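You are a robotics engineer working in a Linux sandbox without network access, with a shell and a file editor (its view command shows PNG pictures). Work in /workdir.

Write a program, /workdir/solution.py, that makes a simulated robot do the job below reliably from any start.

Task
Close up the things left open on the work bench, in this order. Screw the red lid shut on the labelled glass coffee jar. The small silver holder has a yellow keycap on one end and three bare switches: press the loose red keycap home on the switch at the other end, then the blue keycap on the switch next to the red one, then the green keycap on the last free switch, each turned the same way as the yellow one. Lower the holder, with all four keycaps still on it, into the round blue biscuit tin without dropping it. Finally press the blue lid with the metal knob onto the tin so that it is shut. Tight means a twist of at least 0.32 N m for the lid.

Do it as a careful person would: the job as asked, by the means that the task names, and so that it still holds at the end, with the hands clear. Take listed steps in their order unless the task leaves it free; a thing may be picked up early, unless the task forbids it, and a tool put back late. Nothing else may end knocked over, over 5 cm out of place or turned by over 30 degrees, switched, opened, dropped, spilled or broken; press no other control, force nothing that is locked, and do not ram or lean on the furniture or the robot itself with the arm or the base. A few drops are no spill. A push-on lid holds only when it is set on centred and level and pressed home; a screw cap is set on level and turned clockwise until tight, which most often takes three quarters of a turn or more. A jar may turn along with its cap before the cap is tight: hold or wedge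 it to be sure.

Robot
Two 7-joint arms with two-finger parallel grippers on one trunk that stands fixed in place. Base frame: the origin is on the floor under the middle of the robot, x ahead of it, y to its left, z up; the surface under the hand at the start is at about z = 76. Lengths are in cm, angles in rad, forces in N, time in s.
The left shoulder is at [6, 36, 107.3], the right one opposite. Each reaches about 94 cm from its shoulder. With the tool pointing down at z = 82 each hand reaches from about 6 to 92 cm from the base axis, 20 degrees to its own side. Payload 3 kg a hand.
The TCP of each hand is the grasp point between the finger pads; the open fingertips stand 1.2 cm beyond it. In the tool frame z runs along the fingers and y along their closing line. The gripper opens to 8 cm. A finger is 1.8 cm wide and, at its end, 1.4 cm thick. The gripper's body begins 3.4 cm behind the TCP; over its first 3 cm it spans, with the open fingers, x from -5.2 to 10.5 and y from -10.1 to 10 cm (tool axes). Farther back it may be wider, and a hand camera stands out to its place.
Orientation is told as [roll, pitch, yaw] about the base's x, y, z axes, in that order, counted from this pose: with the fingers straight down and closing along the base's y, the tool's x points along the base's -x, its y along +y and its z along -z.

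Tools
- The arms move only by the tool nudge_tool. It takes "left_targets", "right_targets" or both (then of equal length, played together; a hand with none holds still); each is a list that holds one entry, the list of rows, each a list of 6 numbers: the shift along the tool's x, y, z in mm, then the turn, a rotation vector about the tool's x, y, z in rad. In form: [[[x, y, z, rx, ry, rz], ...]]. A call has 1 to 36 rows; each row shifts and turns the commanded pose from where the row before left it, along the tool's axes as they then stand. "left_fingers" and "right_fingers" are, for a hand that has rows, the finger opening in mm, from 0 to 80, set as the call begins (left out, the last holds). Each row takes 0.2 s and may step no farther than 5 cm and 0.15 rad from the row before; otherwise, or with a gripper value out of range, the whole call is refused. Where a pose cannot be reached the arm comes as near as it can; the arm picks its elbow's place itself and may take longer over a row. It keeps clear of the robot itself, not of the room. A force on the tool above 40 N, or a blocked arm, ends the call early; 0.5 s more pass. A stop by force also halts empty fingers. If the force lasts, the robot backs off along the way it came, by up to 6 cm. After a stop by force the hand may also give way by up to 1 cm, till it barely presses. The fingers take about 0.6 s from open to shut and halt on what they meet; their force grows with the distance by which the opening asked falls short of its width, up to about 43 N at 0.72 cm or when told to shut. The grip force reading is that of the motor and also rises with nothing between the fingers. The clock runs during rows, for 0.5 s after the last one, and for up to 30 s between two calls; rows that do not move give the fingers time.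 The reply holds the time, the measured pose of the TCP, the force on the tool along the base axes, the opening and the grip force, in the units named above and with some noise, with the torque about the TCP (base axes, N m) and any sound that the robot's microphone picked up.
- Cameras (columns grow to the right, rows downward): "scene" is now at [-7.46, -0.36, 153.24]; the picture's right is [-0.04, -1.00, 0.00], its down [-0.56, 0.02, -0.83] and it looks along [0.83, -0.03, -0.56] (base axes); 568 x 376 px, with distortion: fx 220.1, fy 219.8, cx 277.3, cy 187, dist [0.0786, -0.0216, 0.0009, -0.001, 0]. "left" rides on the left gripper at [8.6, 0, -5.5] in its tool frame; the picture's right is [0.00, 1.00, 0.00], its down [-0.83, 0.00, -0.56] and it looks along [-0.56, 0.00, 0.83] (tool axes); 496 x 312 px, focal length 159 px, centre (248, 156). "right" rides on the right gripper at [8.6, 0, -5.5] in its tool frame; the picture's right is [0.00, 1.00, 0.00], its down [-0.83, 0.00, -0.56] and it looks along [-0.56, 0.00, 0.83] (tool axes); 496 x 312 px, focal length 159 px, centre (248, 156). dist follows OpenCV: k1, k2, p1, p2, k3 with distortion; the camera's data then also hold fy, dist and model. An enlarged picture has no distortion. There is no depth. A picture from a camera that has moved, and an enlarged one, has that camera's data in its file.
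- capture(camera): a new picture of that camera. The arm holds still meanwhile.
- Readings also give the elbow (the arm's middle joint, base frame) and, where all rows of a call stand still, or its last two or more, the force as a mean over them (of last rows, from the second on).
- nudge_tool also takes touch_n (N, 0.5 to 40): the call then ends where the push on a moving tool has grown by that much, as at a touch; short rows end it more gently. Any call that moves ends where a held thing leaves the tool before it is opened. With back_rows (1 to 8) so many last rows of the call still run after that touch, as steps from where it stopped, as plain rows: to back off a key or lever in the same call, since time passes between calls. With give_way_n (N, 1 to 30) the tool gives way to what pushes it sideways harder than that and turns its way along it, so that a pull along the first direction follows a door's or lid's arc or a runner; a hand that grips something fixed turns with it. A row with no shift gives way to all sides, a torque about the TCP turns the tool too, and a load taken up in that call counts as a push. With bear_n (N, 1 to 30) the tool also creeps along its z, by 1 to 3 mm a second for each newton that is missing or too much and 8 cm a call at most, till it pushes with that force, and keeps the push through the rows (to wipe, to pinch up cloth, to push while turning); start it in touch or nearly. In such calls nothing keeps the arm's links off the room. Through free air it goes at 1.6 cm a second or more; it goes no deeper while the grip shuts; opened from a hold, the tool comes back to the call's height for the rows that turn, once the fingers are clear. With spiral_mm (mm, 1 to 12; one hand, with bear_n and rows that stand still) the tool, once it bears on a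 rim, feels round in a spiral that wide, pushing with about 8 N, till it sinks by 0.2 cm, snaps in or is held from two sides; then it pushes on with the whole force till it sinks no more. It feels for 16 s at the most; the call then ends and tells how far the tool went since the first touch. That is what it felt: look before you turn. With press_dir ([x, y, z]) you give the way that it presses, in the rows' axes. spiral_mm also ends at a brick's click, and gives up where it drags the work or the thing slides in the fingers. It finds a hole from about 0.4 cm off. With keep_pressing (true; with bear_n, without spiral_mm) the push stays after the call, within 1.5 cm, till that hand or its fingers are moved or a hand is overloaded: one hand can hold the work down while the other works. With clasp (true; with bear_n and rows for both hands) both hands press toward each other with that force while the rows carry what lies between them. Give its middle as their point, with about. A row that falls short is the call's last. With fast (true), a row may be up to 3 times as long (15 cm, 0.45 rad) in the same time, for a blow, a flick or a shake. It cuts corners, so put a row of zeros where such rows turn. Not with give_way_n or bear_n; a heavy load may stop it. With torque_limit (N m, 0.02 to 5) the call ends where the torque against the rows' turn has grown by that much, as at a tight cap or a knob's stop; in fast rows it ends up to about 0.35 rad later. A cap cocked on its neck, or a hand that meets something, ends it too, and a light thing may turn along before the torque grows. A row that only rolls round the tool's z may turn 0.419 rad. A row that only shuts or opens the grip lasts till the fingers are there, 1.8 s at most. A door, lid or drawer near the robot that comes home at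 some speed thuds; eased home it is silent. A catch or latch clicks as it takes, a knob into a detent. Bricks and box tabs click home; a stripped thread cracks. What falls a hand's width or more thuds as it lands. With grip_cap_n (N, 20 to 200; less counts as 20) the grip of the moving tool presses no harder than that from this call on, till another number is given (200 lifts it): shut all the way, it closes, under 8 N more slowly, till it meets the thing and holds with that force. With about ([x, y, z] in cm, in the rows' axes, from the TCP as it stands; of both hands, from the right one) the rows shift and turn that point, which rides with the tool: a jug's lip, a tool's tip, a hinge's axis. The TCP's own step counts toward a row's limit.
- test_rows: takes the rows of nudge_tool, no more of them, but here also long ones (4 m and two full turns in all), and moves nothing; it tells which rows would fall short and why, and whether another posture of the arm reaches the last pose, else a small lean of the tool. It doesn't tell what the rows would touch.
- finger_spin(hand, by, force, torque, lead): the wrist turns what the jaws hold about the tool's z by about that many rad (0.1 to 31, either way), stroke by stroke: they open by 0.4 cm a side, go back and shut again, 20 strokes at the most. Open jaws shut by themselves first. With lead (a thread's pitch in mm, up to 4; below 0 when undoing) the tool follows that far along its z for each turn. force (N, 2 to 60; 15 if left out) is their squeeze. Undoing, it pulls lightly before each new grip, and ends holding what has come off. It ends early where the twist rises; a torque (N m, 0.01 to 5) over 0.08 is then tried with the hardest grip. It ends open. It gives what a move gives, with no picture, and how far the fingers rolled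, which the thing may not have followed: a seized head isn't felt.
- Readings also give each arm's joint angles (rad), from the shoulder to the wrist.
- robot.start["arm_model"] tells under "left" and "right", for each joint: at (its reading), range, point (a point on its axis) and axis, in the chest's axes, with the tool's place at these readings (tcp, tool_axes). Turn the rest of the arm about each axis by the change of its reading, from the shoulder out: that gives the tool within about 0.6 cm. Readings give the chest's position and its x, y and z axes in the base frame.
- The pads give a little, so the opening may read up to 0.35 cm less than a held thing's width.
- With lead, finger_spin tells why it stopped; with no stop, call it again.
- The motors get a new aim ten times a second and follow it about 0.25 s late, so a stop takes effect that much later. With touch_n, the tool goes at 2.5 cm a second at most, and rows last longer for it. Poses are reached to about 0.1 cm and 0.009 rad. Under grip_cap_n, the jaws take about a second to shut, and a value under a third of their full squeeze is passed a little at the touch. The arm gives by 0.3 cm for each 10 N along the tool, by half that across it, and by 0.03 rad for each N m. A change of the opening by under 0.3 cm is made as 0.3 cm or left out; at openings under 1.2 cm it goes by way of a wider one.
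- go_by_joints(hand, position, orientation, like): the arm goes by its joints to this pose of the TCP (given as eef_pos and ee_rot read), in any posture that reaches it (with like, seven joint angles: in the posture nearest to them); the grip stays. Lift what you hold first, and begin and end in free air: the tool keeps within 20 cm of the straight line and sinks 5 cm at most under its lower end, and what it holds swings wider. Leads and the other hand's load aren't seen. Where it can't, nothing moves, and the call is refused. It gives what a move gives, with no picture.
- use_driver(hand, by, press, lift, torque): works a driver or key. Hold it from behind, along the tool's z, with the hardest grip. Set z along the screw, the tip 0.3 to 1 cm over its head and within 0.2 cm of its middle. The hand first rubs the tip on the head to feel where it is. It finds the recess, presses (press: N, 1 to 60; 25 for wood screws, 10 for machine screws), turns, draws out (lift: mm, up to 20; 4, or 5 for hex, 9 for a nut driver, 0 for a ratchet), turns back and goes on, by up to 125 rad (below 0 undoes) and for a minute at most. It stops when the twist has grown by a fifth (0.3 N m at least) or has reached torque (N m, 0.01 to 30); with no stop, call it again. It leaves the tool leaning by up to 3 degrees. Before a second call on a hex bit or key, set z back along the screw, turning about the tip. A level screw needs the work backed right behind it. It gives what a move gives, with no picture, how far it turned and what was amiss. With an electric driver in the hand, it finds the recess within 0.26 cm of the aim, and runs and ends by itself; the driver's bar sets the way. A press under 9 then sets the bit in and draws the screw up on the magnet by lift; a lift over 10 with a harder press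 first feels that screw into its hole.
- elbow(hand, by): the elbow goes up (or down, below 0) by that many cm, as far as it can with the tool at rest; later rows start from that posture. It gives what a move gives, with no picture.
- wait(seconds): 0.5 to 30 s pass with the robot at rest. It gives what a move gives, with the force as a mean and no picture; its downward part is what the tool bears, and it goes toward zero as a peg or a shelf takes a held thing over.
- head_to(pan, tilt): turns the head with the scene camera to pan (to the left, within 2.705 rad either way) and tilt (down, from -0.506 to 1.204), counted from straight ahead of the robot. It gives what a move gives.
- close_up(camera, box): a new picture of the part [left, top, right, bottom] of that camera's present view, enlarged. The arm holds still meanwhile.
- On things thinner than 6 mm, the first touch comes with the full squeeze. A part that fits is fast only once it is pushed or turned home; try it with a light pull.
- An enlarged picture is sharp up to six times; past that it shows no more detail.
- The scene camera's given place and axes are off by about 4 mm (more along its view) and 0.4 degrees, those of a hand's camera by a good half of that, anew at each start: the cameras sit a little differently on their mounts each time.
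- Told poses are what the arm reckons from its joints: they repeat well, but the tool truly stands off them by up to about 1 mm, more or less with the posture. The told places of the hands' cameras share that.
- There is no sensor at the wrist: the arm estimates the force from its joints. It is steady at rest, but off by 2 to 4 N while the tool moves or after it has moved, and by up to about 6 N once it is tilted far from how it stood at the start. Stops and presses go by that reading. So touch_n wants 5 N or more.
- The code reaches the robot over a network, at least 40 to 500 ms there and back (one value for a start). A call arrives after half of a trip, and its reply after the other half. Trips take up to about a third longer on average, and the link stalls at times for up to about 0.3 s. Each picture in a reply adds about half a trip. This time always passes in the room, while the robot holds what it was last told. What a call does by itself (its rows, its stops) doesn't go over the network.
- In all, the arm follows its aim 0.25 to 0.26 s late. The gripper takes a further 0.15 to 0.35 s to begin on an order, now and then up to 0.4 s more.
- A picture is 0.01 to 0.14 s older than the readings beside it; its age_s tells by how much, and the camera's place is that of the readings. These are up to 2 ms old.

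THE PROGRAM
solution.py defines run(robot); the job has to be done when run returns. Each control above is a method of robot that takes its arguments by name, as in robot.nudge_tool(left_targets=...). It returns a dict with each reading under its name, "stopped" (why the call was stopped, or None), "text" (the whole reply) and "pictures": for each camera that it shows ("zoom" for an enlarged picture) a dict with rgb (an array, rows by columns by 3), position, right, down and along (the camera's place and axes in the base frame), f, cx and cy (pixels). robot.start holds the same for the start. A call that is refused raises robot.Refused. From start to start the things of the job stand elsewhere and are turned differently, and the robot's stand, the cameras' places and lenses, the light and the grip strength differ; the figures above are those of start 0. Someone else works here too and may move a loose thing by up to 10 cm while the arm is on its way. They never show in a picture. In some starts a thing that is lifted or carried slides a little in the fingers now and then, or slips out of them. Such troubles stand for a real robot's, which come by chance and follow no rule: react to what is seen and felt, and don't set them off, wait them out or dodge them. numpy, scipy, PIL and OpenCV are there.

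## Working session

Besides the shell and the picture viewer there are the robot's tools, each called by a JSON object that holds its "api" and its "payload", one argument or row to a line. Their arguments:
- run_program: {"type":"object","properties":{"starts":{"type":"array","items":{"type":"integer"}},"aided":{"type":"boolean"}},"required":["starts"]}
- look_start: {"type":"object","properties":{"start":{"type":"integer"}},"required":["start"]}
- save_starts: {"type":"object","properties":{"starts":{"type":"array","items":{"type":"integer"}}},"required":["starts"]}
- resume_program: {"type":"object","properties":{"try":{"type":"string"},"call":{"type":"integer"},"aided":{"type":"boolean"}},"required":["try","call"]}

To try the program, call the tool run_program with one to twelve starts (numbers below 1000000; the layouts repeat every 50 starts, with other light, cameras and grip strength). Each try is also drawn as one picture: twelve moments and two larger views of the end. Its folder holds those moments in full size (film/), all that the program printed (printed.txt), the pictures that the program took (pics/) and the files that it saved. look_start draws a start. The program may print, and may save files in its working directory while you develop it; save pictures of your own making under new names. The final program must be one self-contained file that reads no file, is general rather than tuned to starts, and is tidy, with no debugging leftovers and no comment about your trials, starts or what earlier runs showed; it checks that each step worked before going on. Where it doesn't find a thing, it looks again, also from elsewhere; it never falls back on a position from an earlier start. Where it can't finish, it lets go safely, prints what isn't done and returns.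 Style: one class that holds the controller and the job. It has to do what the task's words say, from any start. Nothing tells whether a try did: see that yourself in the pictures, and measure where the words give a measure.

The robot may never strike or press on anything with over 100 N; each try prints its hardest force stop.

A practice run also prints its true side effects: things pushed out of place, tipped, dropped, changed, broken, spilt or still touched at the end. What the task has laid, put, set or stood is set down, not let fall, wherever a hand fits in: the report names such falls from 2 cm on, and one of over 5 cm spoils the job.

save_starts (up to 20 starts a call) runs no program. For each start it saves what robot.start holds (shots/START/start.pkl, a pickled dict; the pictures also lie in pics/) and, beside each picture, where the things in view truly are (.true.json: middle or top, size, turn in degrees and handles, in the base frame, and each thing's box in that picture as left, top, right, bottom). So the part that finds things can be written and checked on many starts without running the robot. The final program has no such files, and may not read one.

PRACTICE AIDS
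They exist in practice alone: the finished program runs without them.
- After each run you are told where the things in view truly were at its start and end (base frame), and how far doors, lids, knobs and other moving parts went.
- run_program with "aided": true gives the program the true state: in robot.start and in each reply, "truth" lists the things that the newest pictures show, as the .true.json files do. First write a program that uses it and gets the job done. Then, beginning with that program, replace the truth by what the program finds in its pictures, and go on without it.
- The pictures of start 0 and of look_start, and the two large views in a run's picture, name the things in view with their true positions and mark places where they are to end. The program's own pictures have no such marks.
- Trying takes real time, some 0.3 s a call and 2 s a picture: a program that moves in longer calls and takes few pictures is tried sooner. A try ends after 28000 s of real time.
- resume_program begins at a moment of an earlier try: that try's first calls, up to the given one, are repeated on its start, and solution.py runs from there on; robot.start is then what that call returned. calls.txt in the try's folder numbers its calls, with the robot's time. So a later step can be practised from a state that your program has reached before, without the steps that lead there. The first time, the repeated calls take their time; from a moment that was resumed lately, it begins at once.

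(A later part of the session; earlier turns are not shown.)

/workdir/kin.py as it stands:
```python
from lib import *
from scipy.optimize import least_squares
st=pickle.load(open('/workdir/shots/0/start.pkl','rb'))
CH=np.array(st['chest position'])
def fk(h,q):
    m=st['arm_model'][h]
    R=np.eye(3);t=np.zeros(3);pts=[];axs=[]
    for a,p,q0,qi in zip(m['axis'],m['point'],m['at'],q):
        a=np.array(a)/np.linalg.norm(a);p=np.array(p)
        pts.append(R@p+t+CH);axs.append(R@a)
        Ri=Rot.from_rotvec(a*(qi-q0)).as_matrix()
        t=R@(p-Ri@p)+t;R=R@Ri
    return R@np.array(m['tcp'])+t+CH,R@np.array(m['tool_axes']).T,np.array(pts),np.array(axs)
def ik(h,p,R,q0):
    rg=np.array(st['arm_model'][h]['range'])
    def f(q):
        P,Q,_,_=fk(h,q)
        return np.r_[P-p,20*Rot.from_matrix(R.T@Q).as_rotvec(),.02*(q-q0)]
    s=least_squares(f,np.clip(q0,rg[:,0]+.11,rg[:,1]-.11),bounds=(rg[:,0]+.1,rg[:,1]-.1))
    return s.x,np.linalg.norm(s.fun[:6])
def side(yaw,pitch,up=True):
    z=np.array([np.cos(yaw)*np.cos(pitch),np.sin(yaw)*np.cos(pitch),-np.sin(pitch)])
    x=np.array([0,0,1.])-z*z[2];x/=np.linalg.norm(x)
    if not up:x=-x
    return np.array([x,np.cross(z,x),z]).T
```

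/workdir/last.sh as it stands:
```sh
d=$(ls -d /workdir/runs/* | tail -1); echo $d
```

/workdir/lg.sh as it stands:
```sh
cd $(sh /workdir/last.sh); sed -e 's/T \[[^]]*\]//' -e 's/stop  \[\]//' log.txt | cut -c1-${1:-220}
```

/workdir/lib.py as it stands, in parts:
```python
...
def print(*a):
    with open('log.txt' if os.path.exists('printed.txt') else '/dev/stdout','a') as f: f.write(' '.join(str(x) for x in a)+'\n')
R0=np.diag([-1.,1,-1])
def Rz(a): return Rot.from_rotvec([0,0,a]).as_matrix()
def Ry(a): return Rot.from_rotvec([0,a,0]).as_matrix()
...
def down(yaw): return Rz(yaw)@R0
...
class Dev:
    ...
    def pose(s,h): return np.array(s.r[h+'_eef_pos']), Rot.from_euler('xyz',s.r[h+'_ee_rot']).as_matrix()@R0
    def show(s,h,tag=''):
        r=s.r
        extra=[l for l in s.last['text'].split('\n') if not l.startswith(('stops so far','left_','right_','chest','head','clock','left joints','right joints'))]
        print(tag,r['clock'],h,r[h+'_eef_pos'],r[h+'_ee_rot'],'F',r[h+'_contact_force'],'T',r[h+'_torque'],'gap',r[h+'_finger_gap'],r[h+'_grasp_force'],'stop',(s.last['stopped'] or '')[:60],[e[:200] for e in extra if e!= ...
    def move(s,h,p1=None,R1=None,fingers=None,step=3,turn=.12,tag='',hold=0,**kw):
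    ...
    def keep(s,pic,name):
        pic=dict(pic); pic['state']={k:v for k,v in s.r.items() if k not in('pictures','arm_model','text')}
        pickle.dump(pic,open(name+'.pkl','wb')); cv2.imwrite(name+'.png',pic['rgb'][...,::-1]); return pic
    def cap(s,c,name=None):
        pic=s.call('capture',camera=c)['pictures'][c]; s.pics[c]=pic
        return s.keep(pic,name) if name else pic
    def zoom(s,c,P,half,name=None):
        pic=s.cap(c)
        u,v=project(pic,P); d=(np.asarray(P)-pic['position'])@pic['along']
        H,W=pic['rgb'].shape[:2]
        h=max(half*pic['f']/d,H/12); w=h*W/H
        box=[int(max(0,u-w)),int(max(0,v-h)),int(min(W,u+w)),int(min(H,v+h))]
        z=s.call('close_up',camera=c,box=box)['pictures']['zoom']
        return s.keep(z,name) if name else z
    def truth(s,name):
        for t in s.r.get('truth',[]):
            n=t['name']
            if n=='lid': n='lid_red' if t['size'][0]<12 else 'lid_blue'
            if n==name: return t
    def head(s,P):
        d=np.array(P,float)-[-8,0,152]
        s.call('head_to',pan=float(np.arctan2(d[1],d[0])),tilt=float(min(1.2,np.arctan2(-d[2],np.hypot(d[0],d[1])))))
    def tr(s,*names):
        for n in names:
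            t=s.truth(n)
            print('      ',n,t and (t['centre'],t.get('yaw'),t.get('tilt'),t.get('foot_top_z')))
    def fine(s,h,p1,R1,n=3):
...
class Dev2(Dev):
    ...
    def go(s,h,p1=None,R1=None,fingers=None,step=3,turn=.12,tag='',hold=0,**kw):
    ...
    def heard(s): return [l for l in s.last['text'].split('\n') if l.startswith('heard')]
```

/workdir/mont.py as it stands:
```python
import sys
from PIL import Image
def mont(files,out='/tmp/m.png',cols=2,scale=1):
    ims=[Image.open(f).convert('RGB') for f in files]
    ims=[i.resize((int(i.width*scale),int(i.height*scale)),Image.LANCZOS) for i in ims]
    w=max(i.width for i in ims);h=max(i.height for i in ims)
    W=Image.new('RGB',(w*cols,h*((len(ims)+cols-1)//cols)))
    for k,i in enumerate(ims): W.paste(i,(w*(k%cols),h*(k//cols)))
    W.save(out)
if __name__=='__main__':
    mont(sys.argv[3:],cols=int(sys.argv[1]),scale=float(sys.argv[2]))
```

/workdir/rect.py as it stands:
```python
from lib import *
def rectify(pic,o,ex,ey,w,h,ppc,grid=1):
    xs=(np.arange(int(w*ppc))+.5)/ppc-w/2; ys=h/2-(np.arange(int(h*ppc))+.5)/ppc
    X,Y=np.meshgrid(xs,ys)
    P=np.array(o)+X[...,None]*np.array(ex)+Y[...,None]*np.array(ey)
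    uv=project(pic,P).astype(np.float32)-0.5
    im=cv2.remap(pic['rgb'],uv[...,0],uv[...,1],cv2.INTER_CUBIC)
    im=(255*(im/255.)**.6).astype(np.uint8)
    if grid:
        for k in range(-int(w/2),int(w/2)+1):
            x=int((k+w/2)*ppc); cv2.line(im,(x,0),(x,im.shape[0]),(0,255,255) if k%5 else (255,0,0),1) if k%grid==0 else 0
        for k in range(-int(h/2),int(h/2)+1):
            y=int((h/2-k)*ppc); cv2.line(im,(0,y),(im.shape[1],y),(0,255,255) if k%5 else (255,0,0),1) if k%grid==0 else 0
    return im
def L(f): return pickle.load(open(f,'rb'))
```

```bash
cd /workdir; cat > solution.py <<'EOF'
import sys; sys.path.insert(0,'/workdir')
from kin import *
def run(robot):
    d=Dev2(robot); h='left'; d.quiet=True
    lid=np.array(d.truth('lid_red')['centre'][:2])
    def st(tag):
        d.cap('left'); j=d.truth('coffee jar'); l=d.truth('lid_red')
        print(tag,d.pose(h)[0],d.r[h+'_contact_force'],'jar',j['centre'],j['tilt'],j['yaw'],'lid',l['centre'],l['tilt'],l['yaw'],d.heard(),(d.last['stopped'] or '')[:50])
        return np.array(j['centre'][:2])
    yaw=1.1
    d.go(h,[*lid,100],down(yaw)); d.go(h,[*lid,86]); d.cap(h,'lidw'); d.zoom(h,[*lid,78],4,'lidz')
    d.go(h,[*lid,78.2],step=2,hold=1); d.go(h,fingers=0,hold=3)
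    d.go(h,[*lid,99]); jar=st('up')
    d.go(h,[*(jar+6*Rz(yaw)[:2,0]),99]); d.cap(h,'mouthw'); d.zoom(h,[*jar,92],4,'mouthz')
    d.go(h,[*jar,95.5]);d.cap(h,'overw'); d.zoom(h,[*jar,92.5],4,'overz')
    for off in [(0,0),(.1,0),(-.1,0),(0,.1),(0,-.1),(.2,0),(-.2,0),(0,.3),(0,-.3),(.4,0)]:
        p=jar+off
        d.go(h,[*p,95.3],down(yaw),hold=1)
        d.go(h,[*p,92.4],step=.25,touch_n=5); st(f'{off} touch')
        z=d.pose(h)[0][2]
        if z>93:
            d.go(h,[*p,z-.25],hold=1); st('   press')
            d.go(h,[*p,z-.25],down(yaw+.4),hold=1); st('   back')
            d.go(h,[*p,z-.25],down(yaw-.4),hold=1); st('   fwd')
            d.go(h,[*p,z-.25],down(yaw),hold=1)
            d.go(h,[*p,92.4],step=.25,touch_n=5); st('   again')
        d.go(h,[*p,95.3],down(yaw),step=.5); jar=st('   up')
EOF
```

```text
(no output)
```

{"api": "run_program", "payload": {
  "starts": [0],
  "aided": true
}}

```text
start 0: the program ran to its end; ended at 127 s after 139 calls; force stops 0; side effects: coffee jar/cap is still touched; picture: runs/021_start0/film.png
truly, at the start (base frame, cm): coffee jar middle [53.9, 33.1, 84.1], turned 173.0 degrees; keycap holder middle [71.3, 8.0, 77.0], turned -10.0 degrees; biscuit tin middle [70.0, -17.0, 80.2], turned -90.0 degrees; lid middle [49.0, 24.0, 77.3], turned -90.0 degrees; lid middle [50.5, -6.0, 77.7], turned -90.0 degrees; blue keycap middle [61.0, 20.0, 76.5], turned 0.0 degrees; spare direction pad middle [58.1, -47.1, 80.3], slid to -0.0 (shut 0.0, open 0.2); spare blue thumb stick middle [57.2, -49.0, 81.1], turned to 0.0 degrees (shut 0.0, open 22.0); green keycap middle [69.0, 0.0, 76.5], turned 0.0 degrees; spare back bumper middle [60.5, -48.0, 79.8], slid to -0.0 (shut 0.0, open 0.1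); red keycap middle [69.0, 20.0, 76.5], turned 0.0 degrees; game controller middle [55.9, -52.0, 78.2], turned -90.0 degrees; spare orange thumb stick middle [57.2, -54.7, 81.1], turned to 0.0 degrees (shut 0.0, open 22.0); test button middle [75.0, 36.2, 78.1], slid to -0.0 (shut 0.0, open 0.2); cell tester middle [75.0, 34.0, 77.8], turned -90.0 degrees; yellow keycap middle [75.1, 7.3, 78.5], turned -10.0 degrees
truly, at the end (base frame, cm): coffee jar middle [52.8, 32.6, 84.1], turned -176.0 degrees; keycap holder middle [71.3, 8.0, 77.0], turned -10.0 degrees; biscuit tin middle [70.0, -17.0, 80.2], turned -90.0 degrees; lid middle [53.4, 32.6, 94.4], turned -90.0 degrees; blue keycap middle [61.0, 20.0, 76.5], turned 0.0 degrees; red keycap middle [69.0, 20.0, 76.5], turned 0.0 degrees; test button middle [75.0, 36.2, 78.1], slid to -0.0 (shut 0.0, open 0.2); cell tester middle [75.0, 34.0, 77.8], turned -90.0 degrees; charger switch middle [77.0, 46.6, 78.9], turned to 10.0 degrees (shut 10.0, open -10.0); lid middle [50.5, -6.0, 77.7], turned -90.0 degrees; spare direction pad middle [58.1, -47.1, 80.3], slid to -0.0 (shut 0.0, open 0.2); yellow keycap middle [75.1, 7.3, 78.5], turned -10.0 degrees; spare blue thumb stick middle [57.2, -49.0, 81.1], turned to 0.0 degrees (shut 0.0, open 22.0); green keycap middle [69.0, 0.0, 76.5], turned 0.0 degrees; cell charger middle [82.0, 50.0, 78.1], turned -90.0 degrees; spare back bumper middle [60.5, -48.0, 79.8], slid to -0.0 (shut 0.0, open 0.1)
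truly, parts that move: spare direction pad slides from 0 (shut) to 2 (open) mm: -0 at the start, -0 to -0 on the way, -0 at the end; spare blue thumb stick turns from 0 (shut) to 22 (open) degrees: 0 at the start, 0 to 0 on the way, 0 at the end; spare back bumper slides from 0 (shut) to 1 (open) mm: -0 at the start, -0 to -0 on the way, -0 at the end; spare orange thumb stick turns from 0 (shut) to 22 (open) degrees: 0 at the start, 0 to 0 on the way, 0 at the end; test button slides from 0 (shut) to 2 (open) mm: -0 at the start, -0 to -0 on the way, -0 at the end; charger switch turns from 10 (shut) to -10 (open) degrees: 10 at the start, 10 to 10 on the way, 10 at the end
```

```bash
cd /workdir; D=$(sh last.sh); cat $D/log.txt | cut -c1-150; python mont.py 3 1 $D/lidw.png $D/mouthw.png $D/overw.png $D/lidz.png $D/mouthz.png $D/overz.png
```

```text
up [48.96 23.99 98.95] [1.6, -0.3, -1.0] jar [53.9, 33.1, 84.1] 0 173.0 lid [49.0, 24.0, 98.1] 0 -90.0 [] 
(0, 0) touch [53.86 33.03 92.55] [-1.2, -0.1, 0.0] jar [53.9, 33.1, 84.2] 0 173.0 lid [53.9, 33.1, 91.7] 0 -90.0 [] 
   up [53.89 33.14 95.31] [0.0, 0.8, 0.1] jar [53.8, 33.1, 84.1] 0 173.0 lid [53.9, 33.2, 94.4] 0 -90.0 [] 
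(0.1, 0) touch [53.87 33.13 94.48] [0.5, 0.8, 0.9] jar [53.8, 33.1, 84.1] 0 173.0 lid [53.9, 33.1, 93.6] 0 -90.0 [] 
   press [53.89 33.12 94.46] [-0.4, 0.9, 5.2] jar [53.8, 33.1, 84.1] 0 173.0 lid [54.0, 33.1, 93.6] 0 -90.0 [] 
   back [53.88 33.1  94.45] [0.0, 0.8, 4.6] jar [53.8, 32.9, 84.1] 0 178.0 lid [53.9, 33.1, 93.6] 1 -67.0 [] 
   fwd [53.95 33.14 94.19] [1.4, 0.3, -0.1] jar [53.9, 33.0, 84.2] 1 177.0 lid [54.1, 33.1, 93.3] 0 -113.0 [] 
   again [53.9  33.04 92.56] [1.6, -0.5, 0.9] jar [53.9, 33.0, 84.2] 1 177.0 lid [54.0, 33.1, 91.7] 1 -91.0 [] 
   up [53.97 33.21 95.34] [0.1, 1.0, 1.1] jar [53.7, 32.9, 84.1] 0 177.0 lid [54.0, 33.2, 94.4] 0 -90.0 [] 
(-0.1, 0) touch [53.68 32.97 94.39] [1.1, 1.6, -0.4] jar [53.7, 32.9, 84.1] 0 177.0 lid [53.7, 33.0, 93.5] 0 -90.0 [] 
   press [53.57 32.94 94.21] [1.2, 1.6, -0.6] jar [53.7, 32.9, 84.1] 0 177.0 lid [53.7, 33.0, 93.3] 0 -90.0 [] 
   back [53.58 32.86 94.2 ] [0.1, 0.9, 0.2] jar [53.7, 32.9, 84.1] 0 177.0 lid [53.6, 32.9, 93.3] 0 -68.0 [] 
   fwd [53.6  32.91 94.21] [0.9, 1.1, -0.6] jar [53.7, 32.9, 84.1] 0 177.0 lid [53.7, 32.9, 93.3] 0 -113.0 [] 
   again [53.56 32.92 92.53] [0.0, 0.1, 0.0] jar [53.6, 32.9, 84.2] 0 177.0 lid [53.6, 32.9, 91.7] 0 -91.0 [] 
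   up [53.58 32.88 95.3 ] [1.7, 1.2, -1.8] jar [53.4, 32.9, 84.1] 0 178.0 lid [53.6, 32.9, 94.4] 0 -90.0 [] 
(0, 0.1) touch [53.38 32.94 92.54] [-1.1, -0.1, 0.9] jar [53.4, 32.9, 84.2] 0 178.0 lid [53.5, 33.0, 91.7] 0 -90.0 [] 
   up [53.41 33.06 95.33] [1.3, 0.1, -0.3] jar [53.2, 32.9, 84.1] 0 178.0 lid [53.5, 33.1, 94.4] 1 -90.0 [] 
(0, -0.1) touch [53.3  32.84 94.46] [1.5, 2.1, 0.5] jar [53.2, 32.9, 84.1] 0 178.0 lid [53.4, 32.8, 93.6] 1 -90.0 [] 
   press [53.24 32.77 94.45] [2.1, 3.3, 5.4] jar [53.2, 32.8, 84.2] 0 178.0 lid [53.3, 32.8, 93.6] 1 -90.0 [] 
   back [53.2  32.87 94.53] [-1.5, 2.3, 7.9] jar [52.8, 32.7, 84.2] 1 -171.0 lid [53.2, 32.9, 93.6] 1 -68.0 [] 
   fwd [53.11 32.82 94.21] [0.5, -0.7, 0.8] jar [53.1, 33.0, 84.2] 0 -179.0 lid [53.2, 32.8, 93.3] 0 -113.0 [] 
   again [53.13 32.73 92.55] [0.7, -0.3, 0.9] jar [53.2, 32.7, 84.2] 0 -179.0 lid [53.2, 32.7, 91.7] 0 -91.0 [] 
   up [53.29 32.84 95.25] [1.4, 0.1, -0.4] jar [53.2, 32.8, 84.1] 0 -179.0 lid [53.3, 32.8, 94.4] 1 -90.0 [] 
(0.2, 0) touch [53.47 32.87 94.47] [0.6, 0.3, 0.4] jar [53.2, 32.8, 84.1] 0 -179.0 lid [53.5, 32.9, 93.6] 1 -90.0 [] 
   press [53.44 32.83 94.46] [1.2, 2.5, 6.4] jar [53.2, 32.7, 84.2] 0 -179.0 lid [53.5, 32.8, 93.6] 1 -90.0 [] 
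   back [53.43 32.87 94.46] [-0.3, -0.2, 5.5] jar [53.1, 32.7, 84.1] 0 -176.0 lid [53.5, 32.9, 93.6] 0 -68.0 [] 
   fwd [53.46 32.72 94.47] [-0.8, 0.0, 5.9] jar [53.1, 32.7, 84.1] 0 -177.0 lid [53.5, 32.7, 93.6] 0 -114.0 [] 
   again [53.44 32.82 94.48] [1.5, 1.1, 1.3] jar [53.1, 32.7, 84.1] 0 -177.0 lid [53.5, 32.8, 93.6] 0 -91.0 [] 
   up [53.42 32.74 95.26] [1.7, 1.0, 0.0] jar [53.1, 32.7, 84.1] 0 -177.0 lid [53.5, 32.8, 94.4] 0 -91.0 [] 
(-0.2, 0) touch [52.9  32.67 94.45] [1.3, -0.3, -0.4] jar [53.1, 32.7, 84.1] 0 -177.0 lid [53.0, 32.7, 93.6] 0 -91.0 [] 
   press [52.87 32.69 94.22] [2.6, -0.3, 0.5] jar [53.1, 32.7, 84.2] 0 -177.0 lid [52.9, 32.7, 93.3] 1 -91.0 [] 
   back [52.87 32.69 94.19] [1.3, 0.2, -0.8] jar [53.0, 32.7, 84.2] 0 -177.0 lid [52.9, 32.7, 93.3] 1 -68.0 [] 
   fwd [52.89 32.71 94.22] [1.6, -0.1, 1.0] jar [53.1, 32.7, 84.2] 0 -177.0 lid [53.0, 32.7, 93.3] 1 -113.0 [] 
   again [52.9  32.65 92.57] [0.2, 0.1, 0.2] jar [52.9, 32.6, 84.2] 1 -177.0 lid [53.0, 32.7, 91.7] 1 -90.0 [] 
   up [52.83 32.76 95.34] [0.0, 0.9, -0.6] jar [52.5, 32.6, 84.1] 0 -177.0 lid [52.9, 32.8, 94.5] 0 -91.0 [] 
(0, 0.3) touch [52.49 32.9  94.49] [1.1, 0.6, -0.1] jar [52.5, 32.6, 84.1] 0 -177.0 lid [52.6, 32.9, 93.6] 0 -91.0 [] 
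   press [52.51 32.95 94.48] [0.1, -0.5, 3.8] jar [52.5, 32.6, 84.1] 0 -177.0 lid [52.6, 33.0, 93.6] 0 -91.0 [] 
   back [52.52 32.9  94.49] [-0.9, 0.5, 5.7] jar [52.6, 32.5, 84.2] 0 -175.0 lid [52.6, 32.9, 93.6] 1 -68.0 [] 
   fwd [52.58 32.98 94.49] [2.2, 1.4, 5.2] jar [52.5, 32.5, 84.2] 0 -176.0 lid [52.7, 33.0, 93.6] 0 -113.0 [] 
   again [52.54 32.93 94.49] [2.1, 0.8, 0.1] jar [52.7, 32.4, 84.1] 0 -172.0 lid [52.6, 32.9, 93.6] 0 -90.0 [] 
   up [52.42 32.92 95.21] [1.1, 2.4, -0.9] jar [52.7, 32.4, 84.1] 0 -172.0 lid [52.5, 32.9, 94.3] 1 -90.0 [] 
(0, -0.3) touch [52.67 32.17 94.49] [1.4, 1.3, 0.2] jar [52.7, 32.4, 84.1] 0 -172.0 lid [52.7, 32.2, 93.6] 0 -90.0 [] 
   press [52.69 32.11 94.45] [1.0, 2.6, 3.7] jar [52.7, 32.4, 84.1] 0 -172.0 lid [52.8, 32.1, 93.6] 0 -90.0 [] 
   back [52.75 32.1  94.47] [3.6, 2.0, 6.6] jar [52.7, 32.4, 84.2] 0 -172.0 lid [52.8, 32.1, 93.6] 0 -68.0 [] 
   fwd [52.69 32.1  94.5 ] [0.4, 2.4, 3.2] jar [53.0, 32.6, 84.1] 0 180.0 lid [52.8, 32.1, 93.6] 0 -114.0 [] 
   again [52.7  31.99 94.48] [-0.6, 0.4, 2.3] jar [53.0, 32.6, 84.2] 0 -179.0 lid [52.8, 32.0, 93.6] 0 -91.0 [] 
   up [52.7  32.18 95.23] [0.2, 0.9, -0.1] jar [53.0, 32.6, 84.1] 0 -179.0 lid [52.8, 32.2, 94.4] 0 -91.0 [] 
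(0.4, 0) touch [53.37 32.68 94.48] [1.1, 1.5, 0.3] jar [53.0, 32.6, 84.1] 0 -179.0 lid [53.4, 32.7, 93.6] 0 -91.0 [] 
   press [53.39 32.63 94.46] [0.7, 3.0, 4.0] jar [53.0, 32.6, 84.1] 0 -179.0 lid [53.5, 32.6, 93.6] 0 -91.0 [] 
   back [53.45 32.61 94.48] [1.0, 4.2, 6.2] jar [52.9, 32.6, 84.2] 0 -178.0 lid [53.5, 32.6, 93.6] 0 -68.0 [] 
   fwd [53.43 32.55 94.47] [-1.1, 1.0, 6.9] jar [53.0, 32.6, 84.1] 0 -179.0 lid [53.5, 32.6, 93.6] 0 -113.0 [] 
   again [53.44 32.63 94.48] [0.1, 0.8, 0.1] jar [52.8, 32.6, 84.1] 0 -176.0 lid [53.5, 32.6, 93.6] 0 -91.0 [] 
   up [53.35 32.57 95.28] [-0.1, 0.2, 0.2] jar [52.8, 32.6, 84.1] 0 -176.0 lid [53.4, 32.6, 94.4] 1 -90.0 [] 
```

View /tmp/m.png

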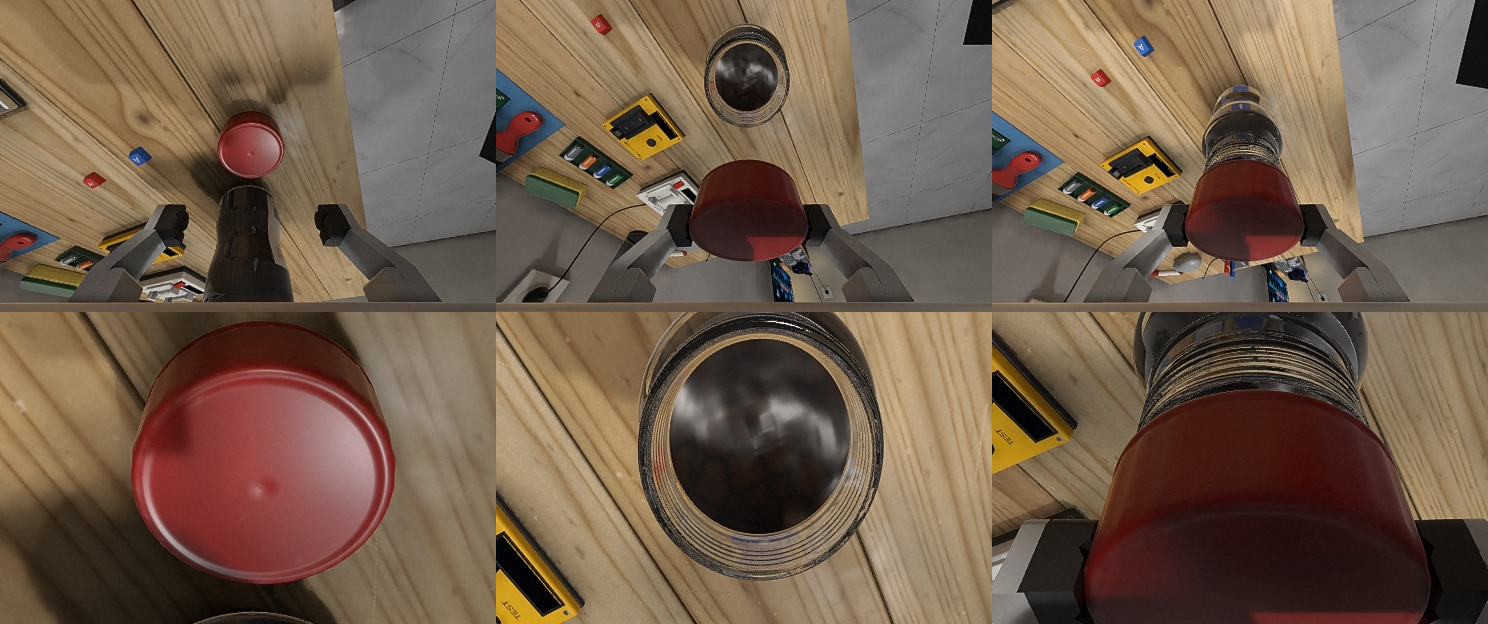

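```bash
cd /workdir; cat > solution.py <<'EOF'
import sys; sys.path.insert(0,'/workdir')
from kin import *
def run(robot):
    d=Dev2(robot); h='left'
    d.go(h,[62,10,100],down(-.43),fingers=30); d.go(h,[62,10,77.6],down(-.43))
    R=Rz(-1.57-.3)@Ry(np.radians(50))@R0
    d.go('right',[45,-28,100],down(-1.2)); d.go('right',[42,-24,85],R)
    d.cap('right','w'); d.zoom('right',[53,14,92],22,'z')
    d.head([55,14,90]); d.zoom('scene',[53,14,92],22,'s')
EOF
```

```text
(no output)
```

{"api": "run_program", "payload": {
  "starts": [1],
  "aided": true
}}

```text
start 1: the program crashed; ended at 11 s after 7 calls; force stops 0; side effects: none; picture: runs/022_start1/film.png
truly, at the start (base frame, cm): coffee jar middle [54.3, 52.3, 84.1], turned -140.0 degrees; keycap holder middle [68.3, 6.3, 77.0], turned -161.0 degrees; biscuit tin middle [70.0, -17.0, 80.2], turned -90.0 degrees; lid middle [49.0, 24.0, 77.3], turned -90.0 degrees; blue keycap middle [61.0, 20.0, 76.5], turned 0.0 degrees; lid middle [50.5, -6.0, 77.7], turned -90.0 degrees; red keycap middle [69.0, 20.0, 76.5], turned 0.0 degrees; cell tester middle [75.0, 34.0, 77.8], turned -90.0 degrees; yellow keycap middle [64.6, 5.0, 78.5], turned -161.0 degrees; green keycap middle [69.0, 0.0, 76.5], turned 0.0 degrees; charger switch middle [77.0, 46.6, 78.9], turned to 10.0 degrees (shut 10.0, open -10.0); spare direction pad middle [58.1, -47.1, 80.3], slid to -0.0 (shut 0.0, open 0.2); spare blue thumb stick middle [57.2, -49.0, 81.1], turned to 0.0 degrees (shut 0.0, open 22.0)
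truly, at the end (base frame, cm): coffee jar middle [54.3, 52.3, 84.1], turned -140.0 degrees; keycap holder middle [68.3, 6.3, 77.0], turned -161.0 degrees; biscuit tin middle [70.0, -17.0, 80.2], turned -90.0 degrees; yellow keycap middle [64.6, 5.0, 78.5], turned -161.0 degrees; blue keycap middle [61.0, 20.0, 76.5], turned 0.0 degrees; green keycap middle [69.0, 0.0, 76.5], turned 0.0 degrees; red keycap middle [69.0, 20.0, 76.5], turned 0.0 degrees; lid middle [49.0, 24.0, 77.3], turned -90.0 degrees; lid middle [50.5, -6.0, 77.7], turned -90.0 degrees; cell tester middle [75.0, 34.0, 77.8], turned -90.0 degrees; cross screwdriver middle [45.0, -55.0, 77.5], turned -90.0 degrees; rechargeable cell middle [91.6, 31.0, 76.9], turned 7.0 degrees; rechargeable cell middle [91.2, 33.9, 76.9], turned 7.0 degrees; ramekin middle [94.0, -10.5, 78.3], turned -90.0 degrees; black memory module middle [100.0, 6.7, 78.4], turned -90.0 degrees; spare mainboard middle [100.0, 11.0, 77.6], turned -90.0 degrees
truly, parts that move: charger switch turns from 10 (shut) to -10 (open) degrees: 10 at the start, 10 to 10 on the way, 10 at the end; spare direction pad slides from 0 (shut) to 2 (open) mm: -0 at the start, -0 to -0 on the way, -0 at the end; spare blue thumb stick turns from 0 (shut) to 22 (open) degrees: 0 at the start, 0 to 0 on the way, 0 at the end; spare orange thumb stick turns from 0 (shut) to 22 (open) degrees: 0 at the start, 0 to 0 on the way, 0 at the end
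Traceback (most recent call last):
  File "solution.py", line 8, in run
    d.cap('right','w'); d.zoom('right',[53,14,92],22,'z')
                        ~~~~~~^^^^^^^^^^^^^^^^^^^^^^^^^^^
  File "/workdir/lib.py", line 65, in zoom
    z=s.call('close_up',camera=c,box=box)['pictures']['zoom']
      ~~~~~~^^^^^^^^^^^^^^^^^^^^^^^^^^^^^
  File "/workdir/lib.py", line 31, in call
    r=getattr(s.robot,name)(**kw)
Refused: -10 is not a number from 0 to 312
```

```bash
cd /workdir; D=$(sh last.sh); sh lg.sh 170; python - <<'EOF'
import sys,glob; sys.path.insert(0,'/workdir')
from rect import *
D=sorted(glob.glob('/workdir/runs/*'))[-1]
p=L(D+'/z.pkl'); s=p['state']; P=np.array(s['left_eef_pos']); print(p['position'],P,s['left_joint angles'])
ex=Rz(-.43)[:,0]
im=rectify(p,P-10*ex+[0,0,15],ex,[0,0,1],40,30,20)
cv2.imwrite('/tmp/r.png',im[...,::-1])
EOF
python mont.py 2 1 /tmp/r.png $D/s.png
```

```text
 2.8 left [61.95, 10.03, 100.06] [0.0, -0.002, -0.433] F [1.0, -0.3, -0.3]  gap 3.01 0.0 
 5.0 left [62.02, 9.97, 77.69] [0.0, 0.0, -0.431] F [1.1, -1.9, -1.3]  gap 3.01 0.0 
 7.9 right [45.06, -27.99, 100.05] [0.007, 0.002, -1.201] F [-0.4, -0.5, -0.7]  gap 8.0 0.1 
 10.6 right [41.99, -23.91, 85.01] [0.002, 0.874, -1.871] F [-0.3, 0.6, 1.3]  gap 8.0 0.1 Traceback (most recent call last):
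  File "<stdin>", line 4, in <module>
  File "/workdir/rect.py", line 15, in L
    def L(f): return pickle.load(open(f,'rb'))
                                 ~~~~^^^^^^^^
FileNotFoundError: [Errno 2] No such file or directory: '/workdir/runs/022_start1/z.pkl'
Traceback (most recent call last):
  File "/workdir/mont.py", line 11, in <module>
    mont(sys.argv[3:],cols=int(sys.argv[1]),scale=float(sys.argv[2]))
    ~~~~^^^^^^^^^^^^^^^^^^^^^^^^^^^^^^^^^^^^^^^^^^^^^^^^^^^^^^^^^^^^^
  File "/workdir/mont.py", line 4, in mont
    ims=[Image.open(f).convert('RGB') for f in files]
         ~~~~~~~~~~^^^
FileNotFoundError: [Errno 2] No such file or directory: '/workdir/runs/022_start1/s.png'
```

View /tmp/m.png

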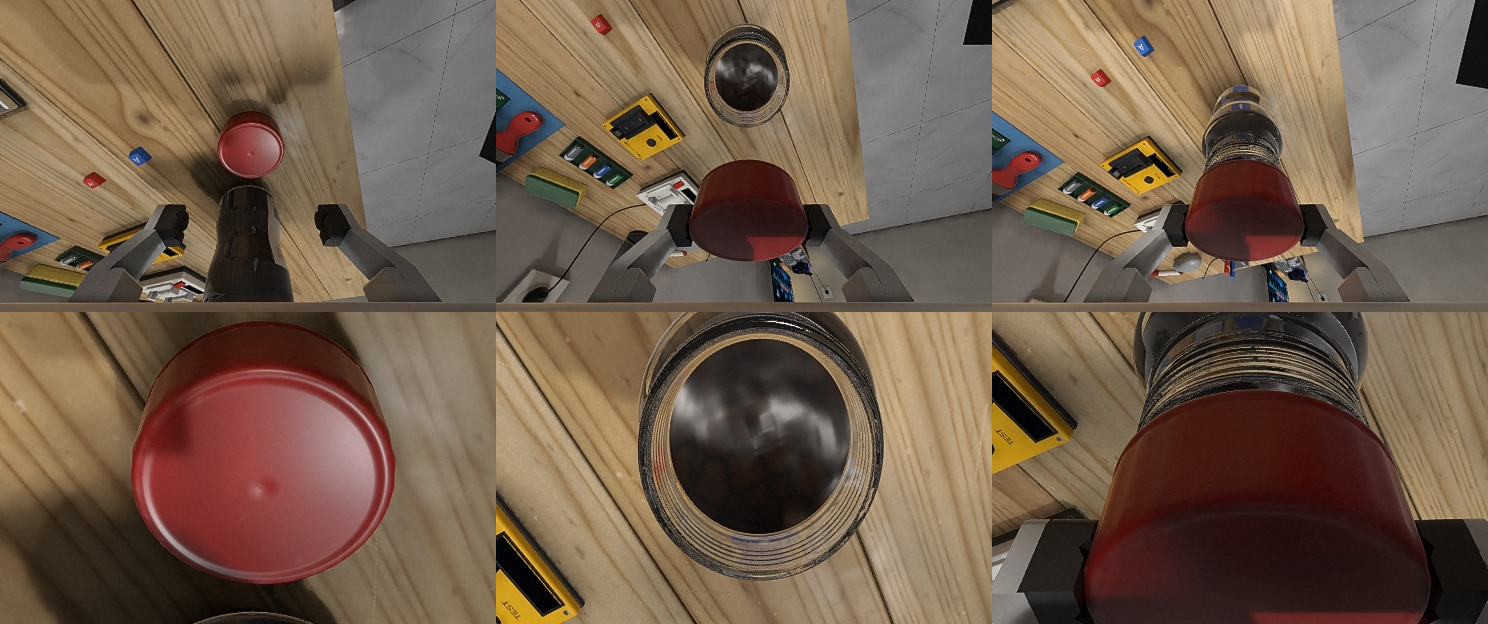

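```bash
cd /workdir; cat > solution.py <<'EOF'
import sys; sys.path.insert(0,'/workdir')
from kin import *
def run(robot):
    d=Dev2(robot); h='left'
    d.go(h,[62,10,100],down(-.43),fingers=30); d.go(h,[62,10,77.6],down(-.43))
    R=Rz(1.2)@Ry(np.radians(-45))@R0
    d.go('right',[45,-28,100],down(1.2)); d.go('right',[42,-20,96],R)
    d.cap('right','w'); d.zoom('right',[53,14,92],18,'z')
    d.head([55,14,90]); d.zoom('scene',[53,14,92],22,'s')
EOF
```

```text
(no output)
```

{"api": "run_program", "payload": {
  "starts": [1],
  "aided": true
}}

```text
start 1: the program ran to its end; ended at 12 s after 10 calls; force stops 0; side effects: none; picture: runs/023_start1/film.png
truly, at the start (base frame, cm): coffee jar middle [54.3, 52.3, 84.1], turned -140.0 degrees; keycap holder middle [68.3, 6.3, 77.0], turned -161.0 degrees; biscuit tin middle [70.0, -17.0, 80.2], turned -90.0 degrees; lid middle [49.0, 24.0, 77.3], turned -90.0 degrees; blue keycap middle [61.0, 20.0, 76.5], turned 0.0 degrees; lid middle [50.5, -6.0, 77.7], turned -90.0 degrees; red keycap middle [69.0, 20.0, 76.5], turned 0.0 degrees; cell tester middle [75.0, 34.0, 77.8], turned -90.0 degrees; yellow keycap middle [64.6, 5.0, 78.5], turned -161.0 degrees; green keycap middle [69.0, 0.0, 76.5], turned 0.0 degrees; charger switch middle [77.0, 46.6, 78.9], turned to 10.0 degrees (shut 10.0, open -10.0); spare direction pad middle [58.1, -47.1, 80.3], slid to -0.0 (shut 0.0, open 0.2); spare blue thumb stick middle [57.2, -49.0, 81.1], turned to 0.0 degrees (shut 0.0, open 22.0)
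truly, at the end (base frame, cm): coffee jar middle [54.3, 52.3, 84.1], turned -140.0 degrees; keycap holder middle [68.3, 6.3, 77.0], turned -161.0 degrees; biscuit tin middle [70.0, -17.0, 80.2], turned -90.0 degrees; yellow keycap middle [64.6, 5.0, 78.5], turned -161.0 degrees; blue keycap middle [61.0, 20.0, 76.5], turned 0.0 degrees; green keycap middle [69.0, 0.0, 76.5], turned 0.0 degrees; red keycap middle [69.0, 20.0, 76.5], turned 0.0 degrees; lid middle [49.0, 24.0, 77.3], turned -90.0 degrees; lid middle [50.5, -6.0, 77.7], turned -90.0 degrees; cell tester middle [75.0, 34.0, 77.8], turned -90.0 degrees; test button middle [75.0, 36.2, 78.1], slid to -0.0 (shut 0.0, open 0.2); rechargeable cell middle [91.6, 31.0, 76.9], turned 7.0 degrees; rechargeable cell middle [91.2, 33.9, 76.9], turned 7.0 degrees; ramekin middle [94.0, -10.5, 78.3], turned -90.0 degrees; black memory module middle [100.0, 6.7, 78.4], turned -90.0 degrees; spare mainboard middle [100.0, 11.0, 77.6], turned -90.0 degrees
truly, parts that move: charger switch turns from 10 (shut) to -10 (open) degrees: 10 at the start, 10 to 10 on the way, 10 at the end; spare direction pad slides from 0 (shut) to 2 (open) mm: -0 at the start, -0 to -0 on the way, -0 at the end; spare blue thumb stick turns from 0 (shut) to 22 (open) degrees: 0 at the start, 0 to 0 on the way, 0 at the end; spare orange thumb stick turns from 0 (shut) to 22 (open) degrees: 0 at the start, 0 to 0 on the way, 0 at the end; test button slides from 0 (shut) to 2 (open) mm: -0 at the start, -0 to -0 on the way, -0 at the end
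```

```bash
cd /workdir; D=$(sh last.sh); sh lg.sh 170; python - <<'EOF'
import sys,glob; sys.path.insert(0,'/workdir')
from rect import *
D=sorted(glob.glob('/workdir/runs/*'))[-1]
p=L(D+'/z.pkl'); s=p['state']; P=np.array(s['left_eef_pos']); print(p['position'],P,s['left_joint angles'])
ex=Rz(-.43)[:,0]
im=rectify(p,P-10*ex+[0,0,15],ex,[0,0,1],40,30,20)
cv2.imwrite('/tmp/r.png',im[...,::-1])
EOF
python mont.py 2 1 /tmp/r.png $D/s.png
```

```text
 2.8 left [61.95, 10.03, 100.06] [0.0, -0.002, -0.433] F [1.0, -0.3, -0.3]  gap 3.01 0.0 
 5.0 left [62.02, 9.97, 77.69] [0.0, 0.0, -0.431] F [1.1, -1.9, -1.3]  gap 3.01 0.0 
 7.7 right [45.02, -27.94, 100.07] [0.0, -0.003, 1.201] F [-0.5, -0.6, -0.7]  gap 8.0 0.1 
 9.7 right [41.95, -19.98, 96.02] [-0.004, -0.782, 1.201] F [-0.7, 0.3, 1.4]  gap 8.0 0.1 
[ 38.44 -29.23  93.8 ] [61.98 10.   77.67] [0.298, 0.674, 0.134, 1.93, -0.162, 0.548, 0.112]
```

View /tmp/m.png

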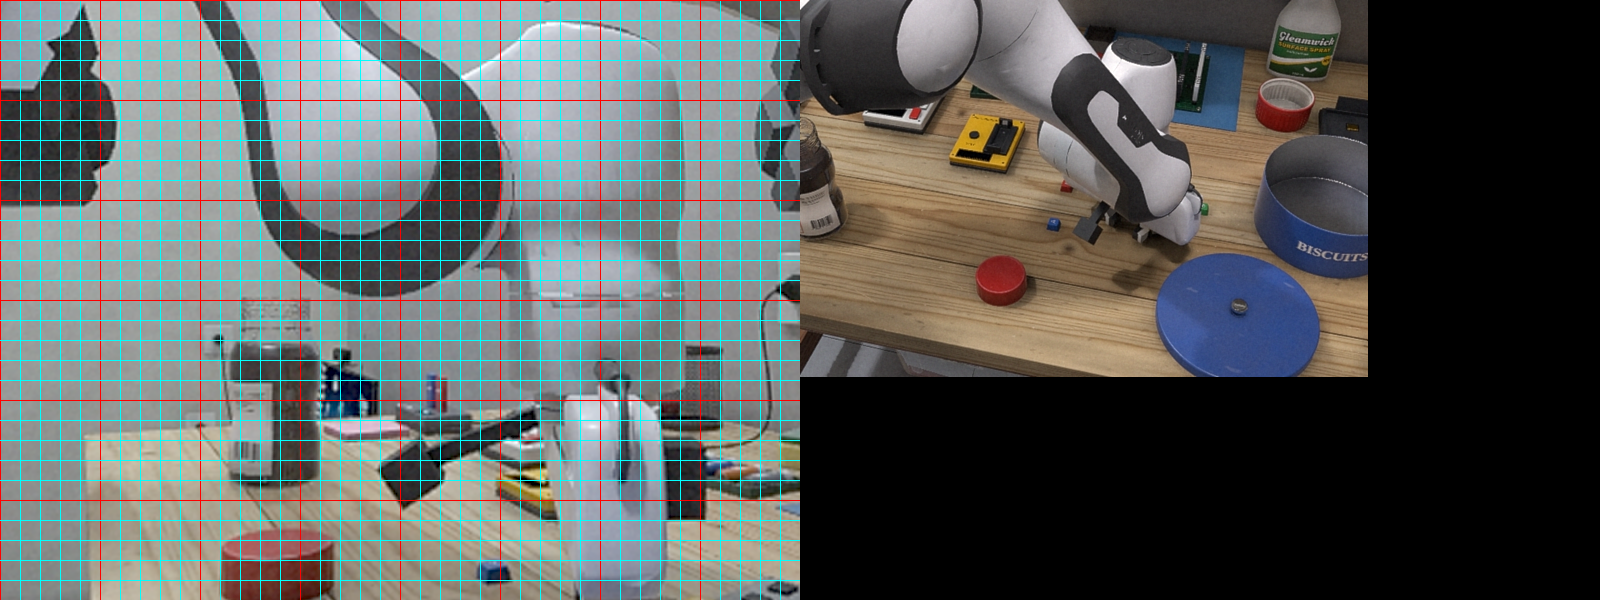

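```bash
cd /workdir; cat > parts/60_eyes.py <<'EOF'
    # ------------------------------------------------------------- cameras

    def start_eyes(self):
        self.legend_turn = 0.0
        self.mount = {}
        for hand in HANDS:
            picture, pose = self.state['pictures'][hand], self.measured(hand)
            axes = np.array([picture[key] for key in ('right', 'down', 'along')]).T
            self.mount[hand] = (tool_axes(pose).T @ (picture['position'] - pose[:3]),
                                tool_axes(pose).T @ axes, picture)

    def capture(self, camera):
        return self.call('capture', camera=camera)['pictures'][camera]

    def zoom(self, hand, centre, radius):
        pose = self.measured(hand)
        offset, axes, lens = self.mount[hand]
        x, y, z = axes.T @ (tool_axes(pose).T @ (centre - pose[:3]) - offset)
        height, width = lens['rgb'].shape[:2]
        half = np.array([width / height, 1]) * np.clip(radius * lens['f'] / z, height / 12, height / 2)
        middle = np.array([lens['cx'], lens['cy']]) + lens['f'] * np.array([x, y]) / z
        middle = np.clip(middle, half, [width, height] - half)
        box = [int(round(value)) for value in (*(middle - half), *(middle + half))]
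        return self.call('close_up', camera=hand, box=box)['pictures']['zoom']

    def survey_views(self, hand):
        """Pictures of the bench from above, with the hand turned and shifted between them."""
        side, pictures = SIDE[hand], []
        near, far = ((56, 17), (54, 40)) if hand == 'left' else ((58, -4), (56, -22))
        for (x, y), z, yaw in ((near, 24, 0), (near, 24, 1.45), (near, 24, 2.9), (far, 30, 2.7), (far, 30, 0)):
            self.park(OTHER[hand])
            self.move(hand, np.array([x, y, TABLE + z, -side * yaw, 0, 0]), rest=1)
            pictures.append(self.capture(hand))
        return pictures

EOF
sh build.sh
cat > dev.py <<'EOF'
"""Development wrapper: logging, picture saving and truth."""
import pickle, builtins, traceback, time
import numpy as np, cv2
import job
from job import *
np.set_printoptions(precision=2,suppress=True,linewidth=220)
def log(*a):
    with open('log.txt','a') as f: f.write(' '.join(str(x) for x in a)+'\n')
NAMES={'coffee jar':'jar','biscuit tin':'tin','keycap holder':'holder'}
def tname(t):
    n=t['name']
    if n=='lid': return 'red lid' if t['size'][0]<12 else 'blue lid'
    return NAMES.get(n,n)
class Logged(BenchJob):
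    tag=''
    def __init__(s,robot):
        s.n=0; s.true={}; s.prev={}
        super().__init__(robot); s.note(robot.start)
    def note(s,r):
        for t in r.get('truth',[]):
            if 'size' in t: s.true[tname(t)]=t
    def call(s,name,**kw):
        try: r=super().call(name,**kw)
        except Exception as e: log('REFUSED',name,e); raise
        s.n+=1; s.note(r); st=s.state
        import sys
        f=sys._getframe(1); chain=[]
        while f and len(chain)<3:
            if f.f_code.co_name not in('follow','move','call','<lambda>','wrapped','attempt','run','<module>'): chain.append(f.f_code.co_name)
            f=f.f_back
        if name in('capture','close_up'):
            for k,p in r['pictures'].items():
                p=dict(p); p['camera']=kw['camera']; p['tag']=s.tag; p['truth']={tname(t):t for t in r.get('truth',[]) if 'size' in t}
                p['state']={k:v for k,v in st.items() if k not in('pictures','arm_model','text','truth')}
                p['places']={k:np.array(v) for k,v in s.places.items()}; p['held']=dict(s.held); p['fitted']=list(s.fitted); p['lid_on']=s.lid_on; p['chain']=chain
                ok,png=cv2.imencode('.png',p.pop('rgb')[...,::-1]); p['png']=png
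                pickle.dump(p,open('p%03d_%s_%s_%s.pkl'%(s.n,kw['camera'],'z' if name=='close_up' else 'w',s.tag.replace(' ','')),'wb'))
            log('%3d'%s.n,name,kw['camera'],s.tag); return r
        h=kw.get('hand') or ('left' if 'left_targets' in kw else 'right')
        ex=[l[:110] for l in r['text'].split('\n') if l and not l.startswith(('stops so far','left_','right_','chest','head','clock','left joints','right joints'))]
        held=s.held[h] and s.true.get(s.held[h][0])
        log('%3d %5.1f'%(s.n,st['clock']),h[0],'<'.join(chain),s.measured(h),'F',st[h+'_contact_force'],'Tz',st[h+'_torque'][2],'g',st[h+'_finger_gap'],st[h+'_grasp_force'],
            (held['centre'],held['tilt']) if held and 'truth' in r else '',ex or '')
        return r
    def attempt(s,step,tries):
        def wrapped():
            try: step()
            except Trouble as e: log('TROUBLE',e); raise
        return super().attempt(wrapped,tries)
    def true_place(s,name):
        t=s.true[name]
        return np.array([*t['centre'][:2],TABLE if t['foot_top_z'][0]<76.25 else t['foot_top_z'][0],np.radians(t['yaw']) if name in CAPS+('holder',) else 0])
class Aided(Logged):
    def survey(s):
        s.clutter=np.full((160,280),99.); s.tag='survey'
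        for h in HANDS: s.survey_views(h)
        s.capture('scene')
        s.look_around(False); s.jar_home=s.places['jar'].copy()
        X,Y=np.meshgrid(np.arange(160)*CELL+MAP_X[0],np.arange(280)*CELL+MAP_Y[0],indexing='ij')
        occ=np.zeros(X.shape,bool)
        for n,t in s.true.items():
            if n in BULK or 'keycap' in n or t['centre'][2]>100: continue
            a=np.radians(t['yaw']); dx,dy=X-t['centre'][0],Y-t['centre'][1]
            occ|=(abs(dx*np.cos(a)+dy*np.sin(a))<t['size'][0]/2)&(abs(-dx*np.sin(a)+dy*np.cos(a))<t['size'][1]/2)
        s.clutter=ndimage.distance_transform_edt(~occ)*CELL-.3
        s.table_edge=X-(s.places['tin'][0]-32)
    def look_around(s,pics=True):
        if pics:
            s.tag='around'
            for h in HANDS: s.park(h)
            s.capture('scene'); s.capture('left'); s.capture('right')
        for n in BULK:
            if n in s.fitted or (n=='red lid' and s.lid_on): continue
            s.places[n]=s.true_place(n)
            if s.true[n]['tilt']>8: log('TILTED',n,s.true[n])
    def look(s,hand,name):
        s.tag=name; p=s.places[name]
        z,r={'jar':(16.3,5),'red lid':(1.5,5),'tin':(8.5,12),'blue lid':(2,11),'holder':(2,7.5)}.get(name,(.5,2))
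        s.capture(hand); s.zoom(hand,p[:3]+[0,0,z],r)
        q=s.true_place(name)
        if np.linalg.norm((q-p)[:2])>.6: log('MOVED',name,p,q)
        s.places[name]=q
    def offset(s,hand,name,z,r):
        s.tag='held '+name; pose=s.measured(hand); s.zoom(hand,pose[:3]-[0,0,z],r)
        t=s.true[name]; o=tool_axes(pose).T@(np.array(t['centre'])-pose[:3]); log('   in hand',o,'tilt',t['tilt'])
        return np.array([o[0],0,0])
    def lid_offset(s,hand): return s.offset(hand,'red lid',.7,5)
    def keycap_offset(s,hand,cap): return s.offset(hand,cap,.7,1.5)
EOF
cat > solution.py <<'EOF'
import sys; sys.path.insert(0,'/workdir')
import dev
def run(robot): dev.Aided(robot).run()
EOF
cat > lg.sh <<'EOF'
cd ${2:-$(sh /workdir/last.sh)}; cat log.txt | sed 's/  */ /g' | cut -c1-${1:-200}
EOF
```

```text
(no output)
```

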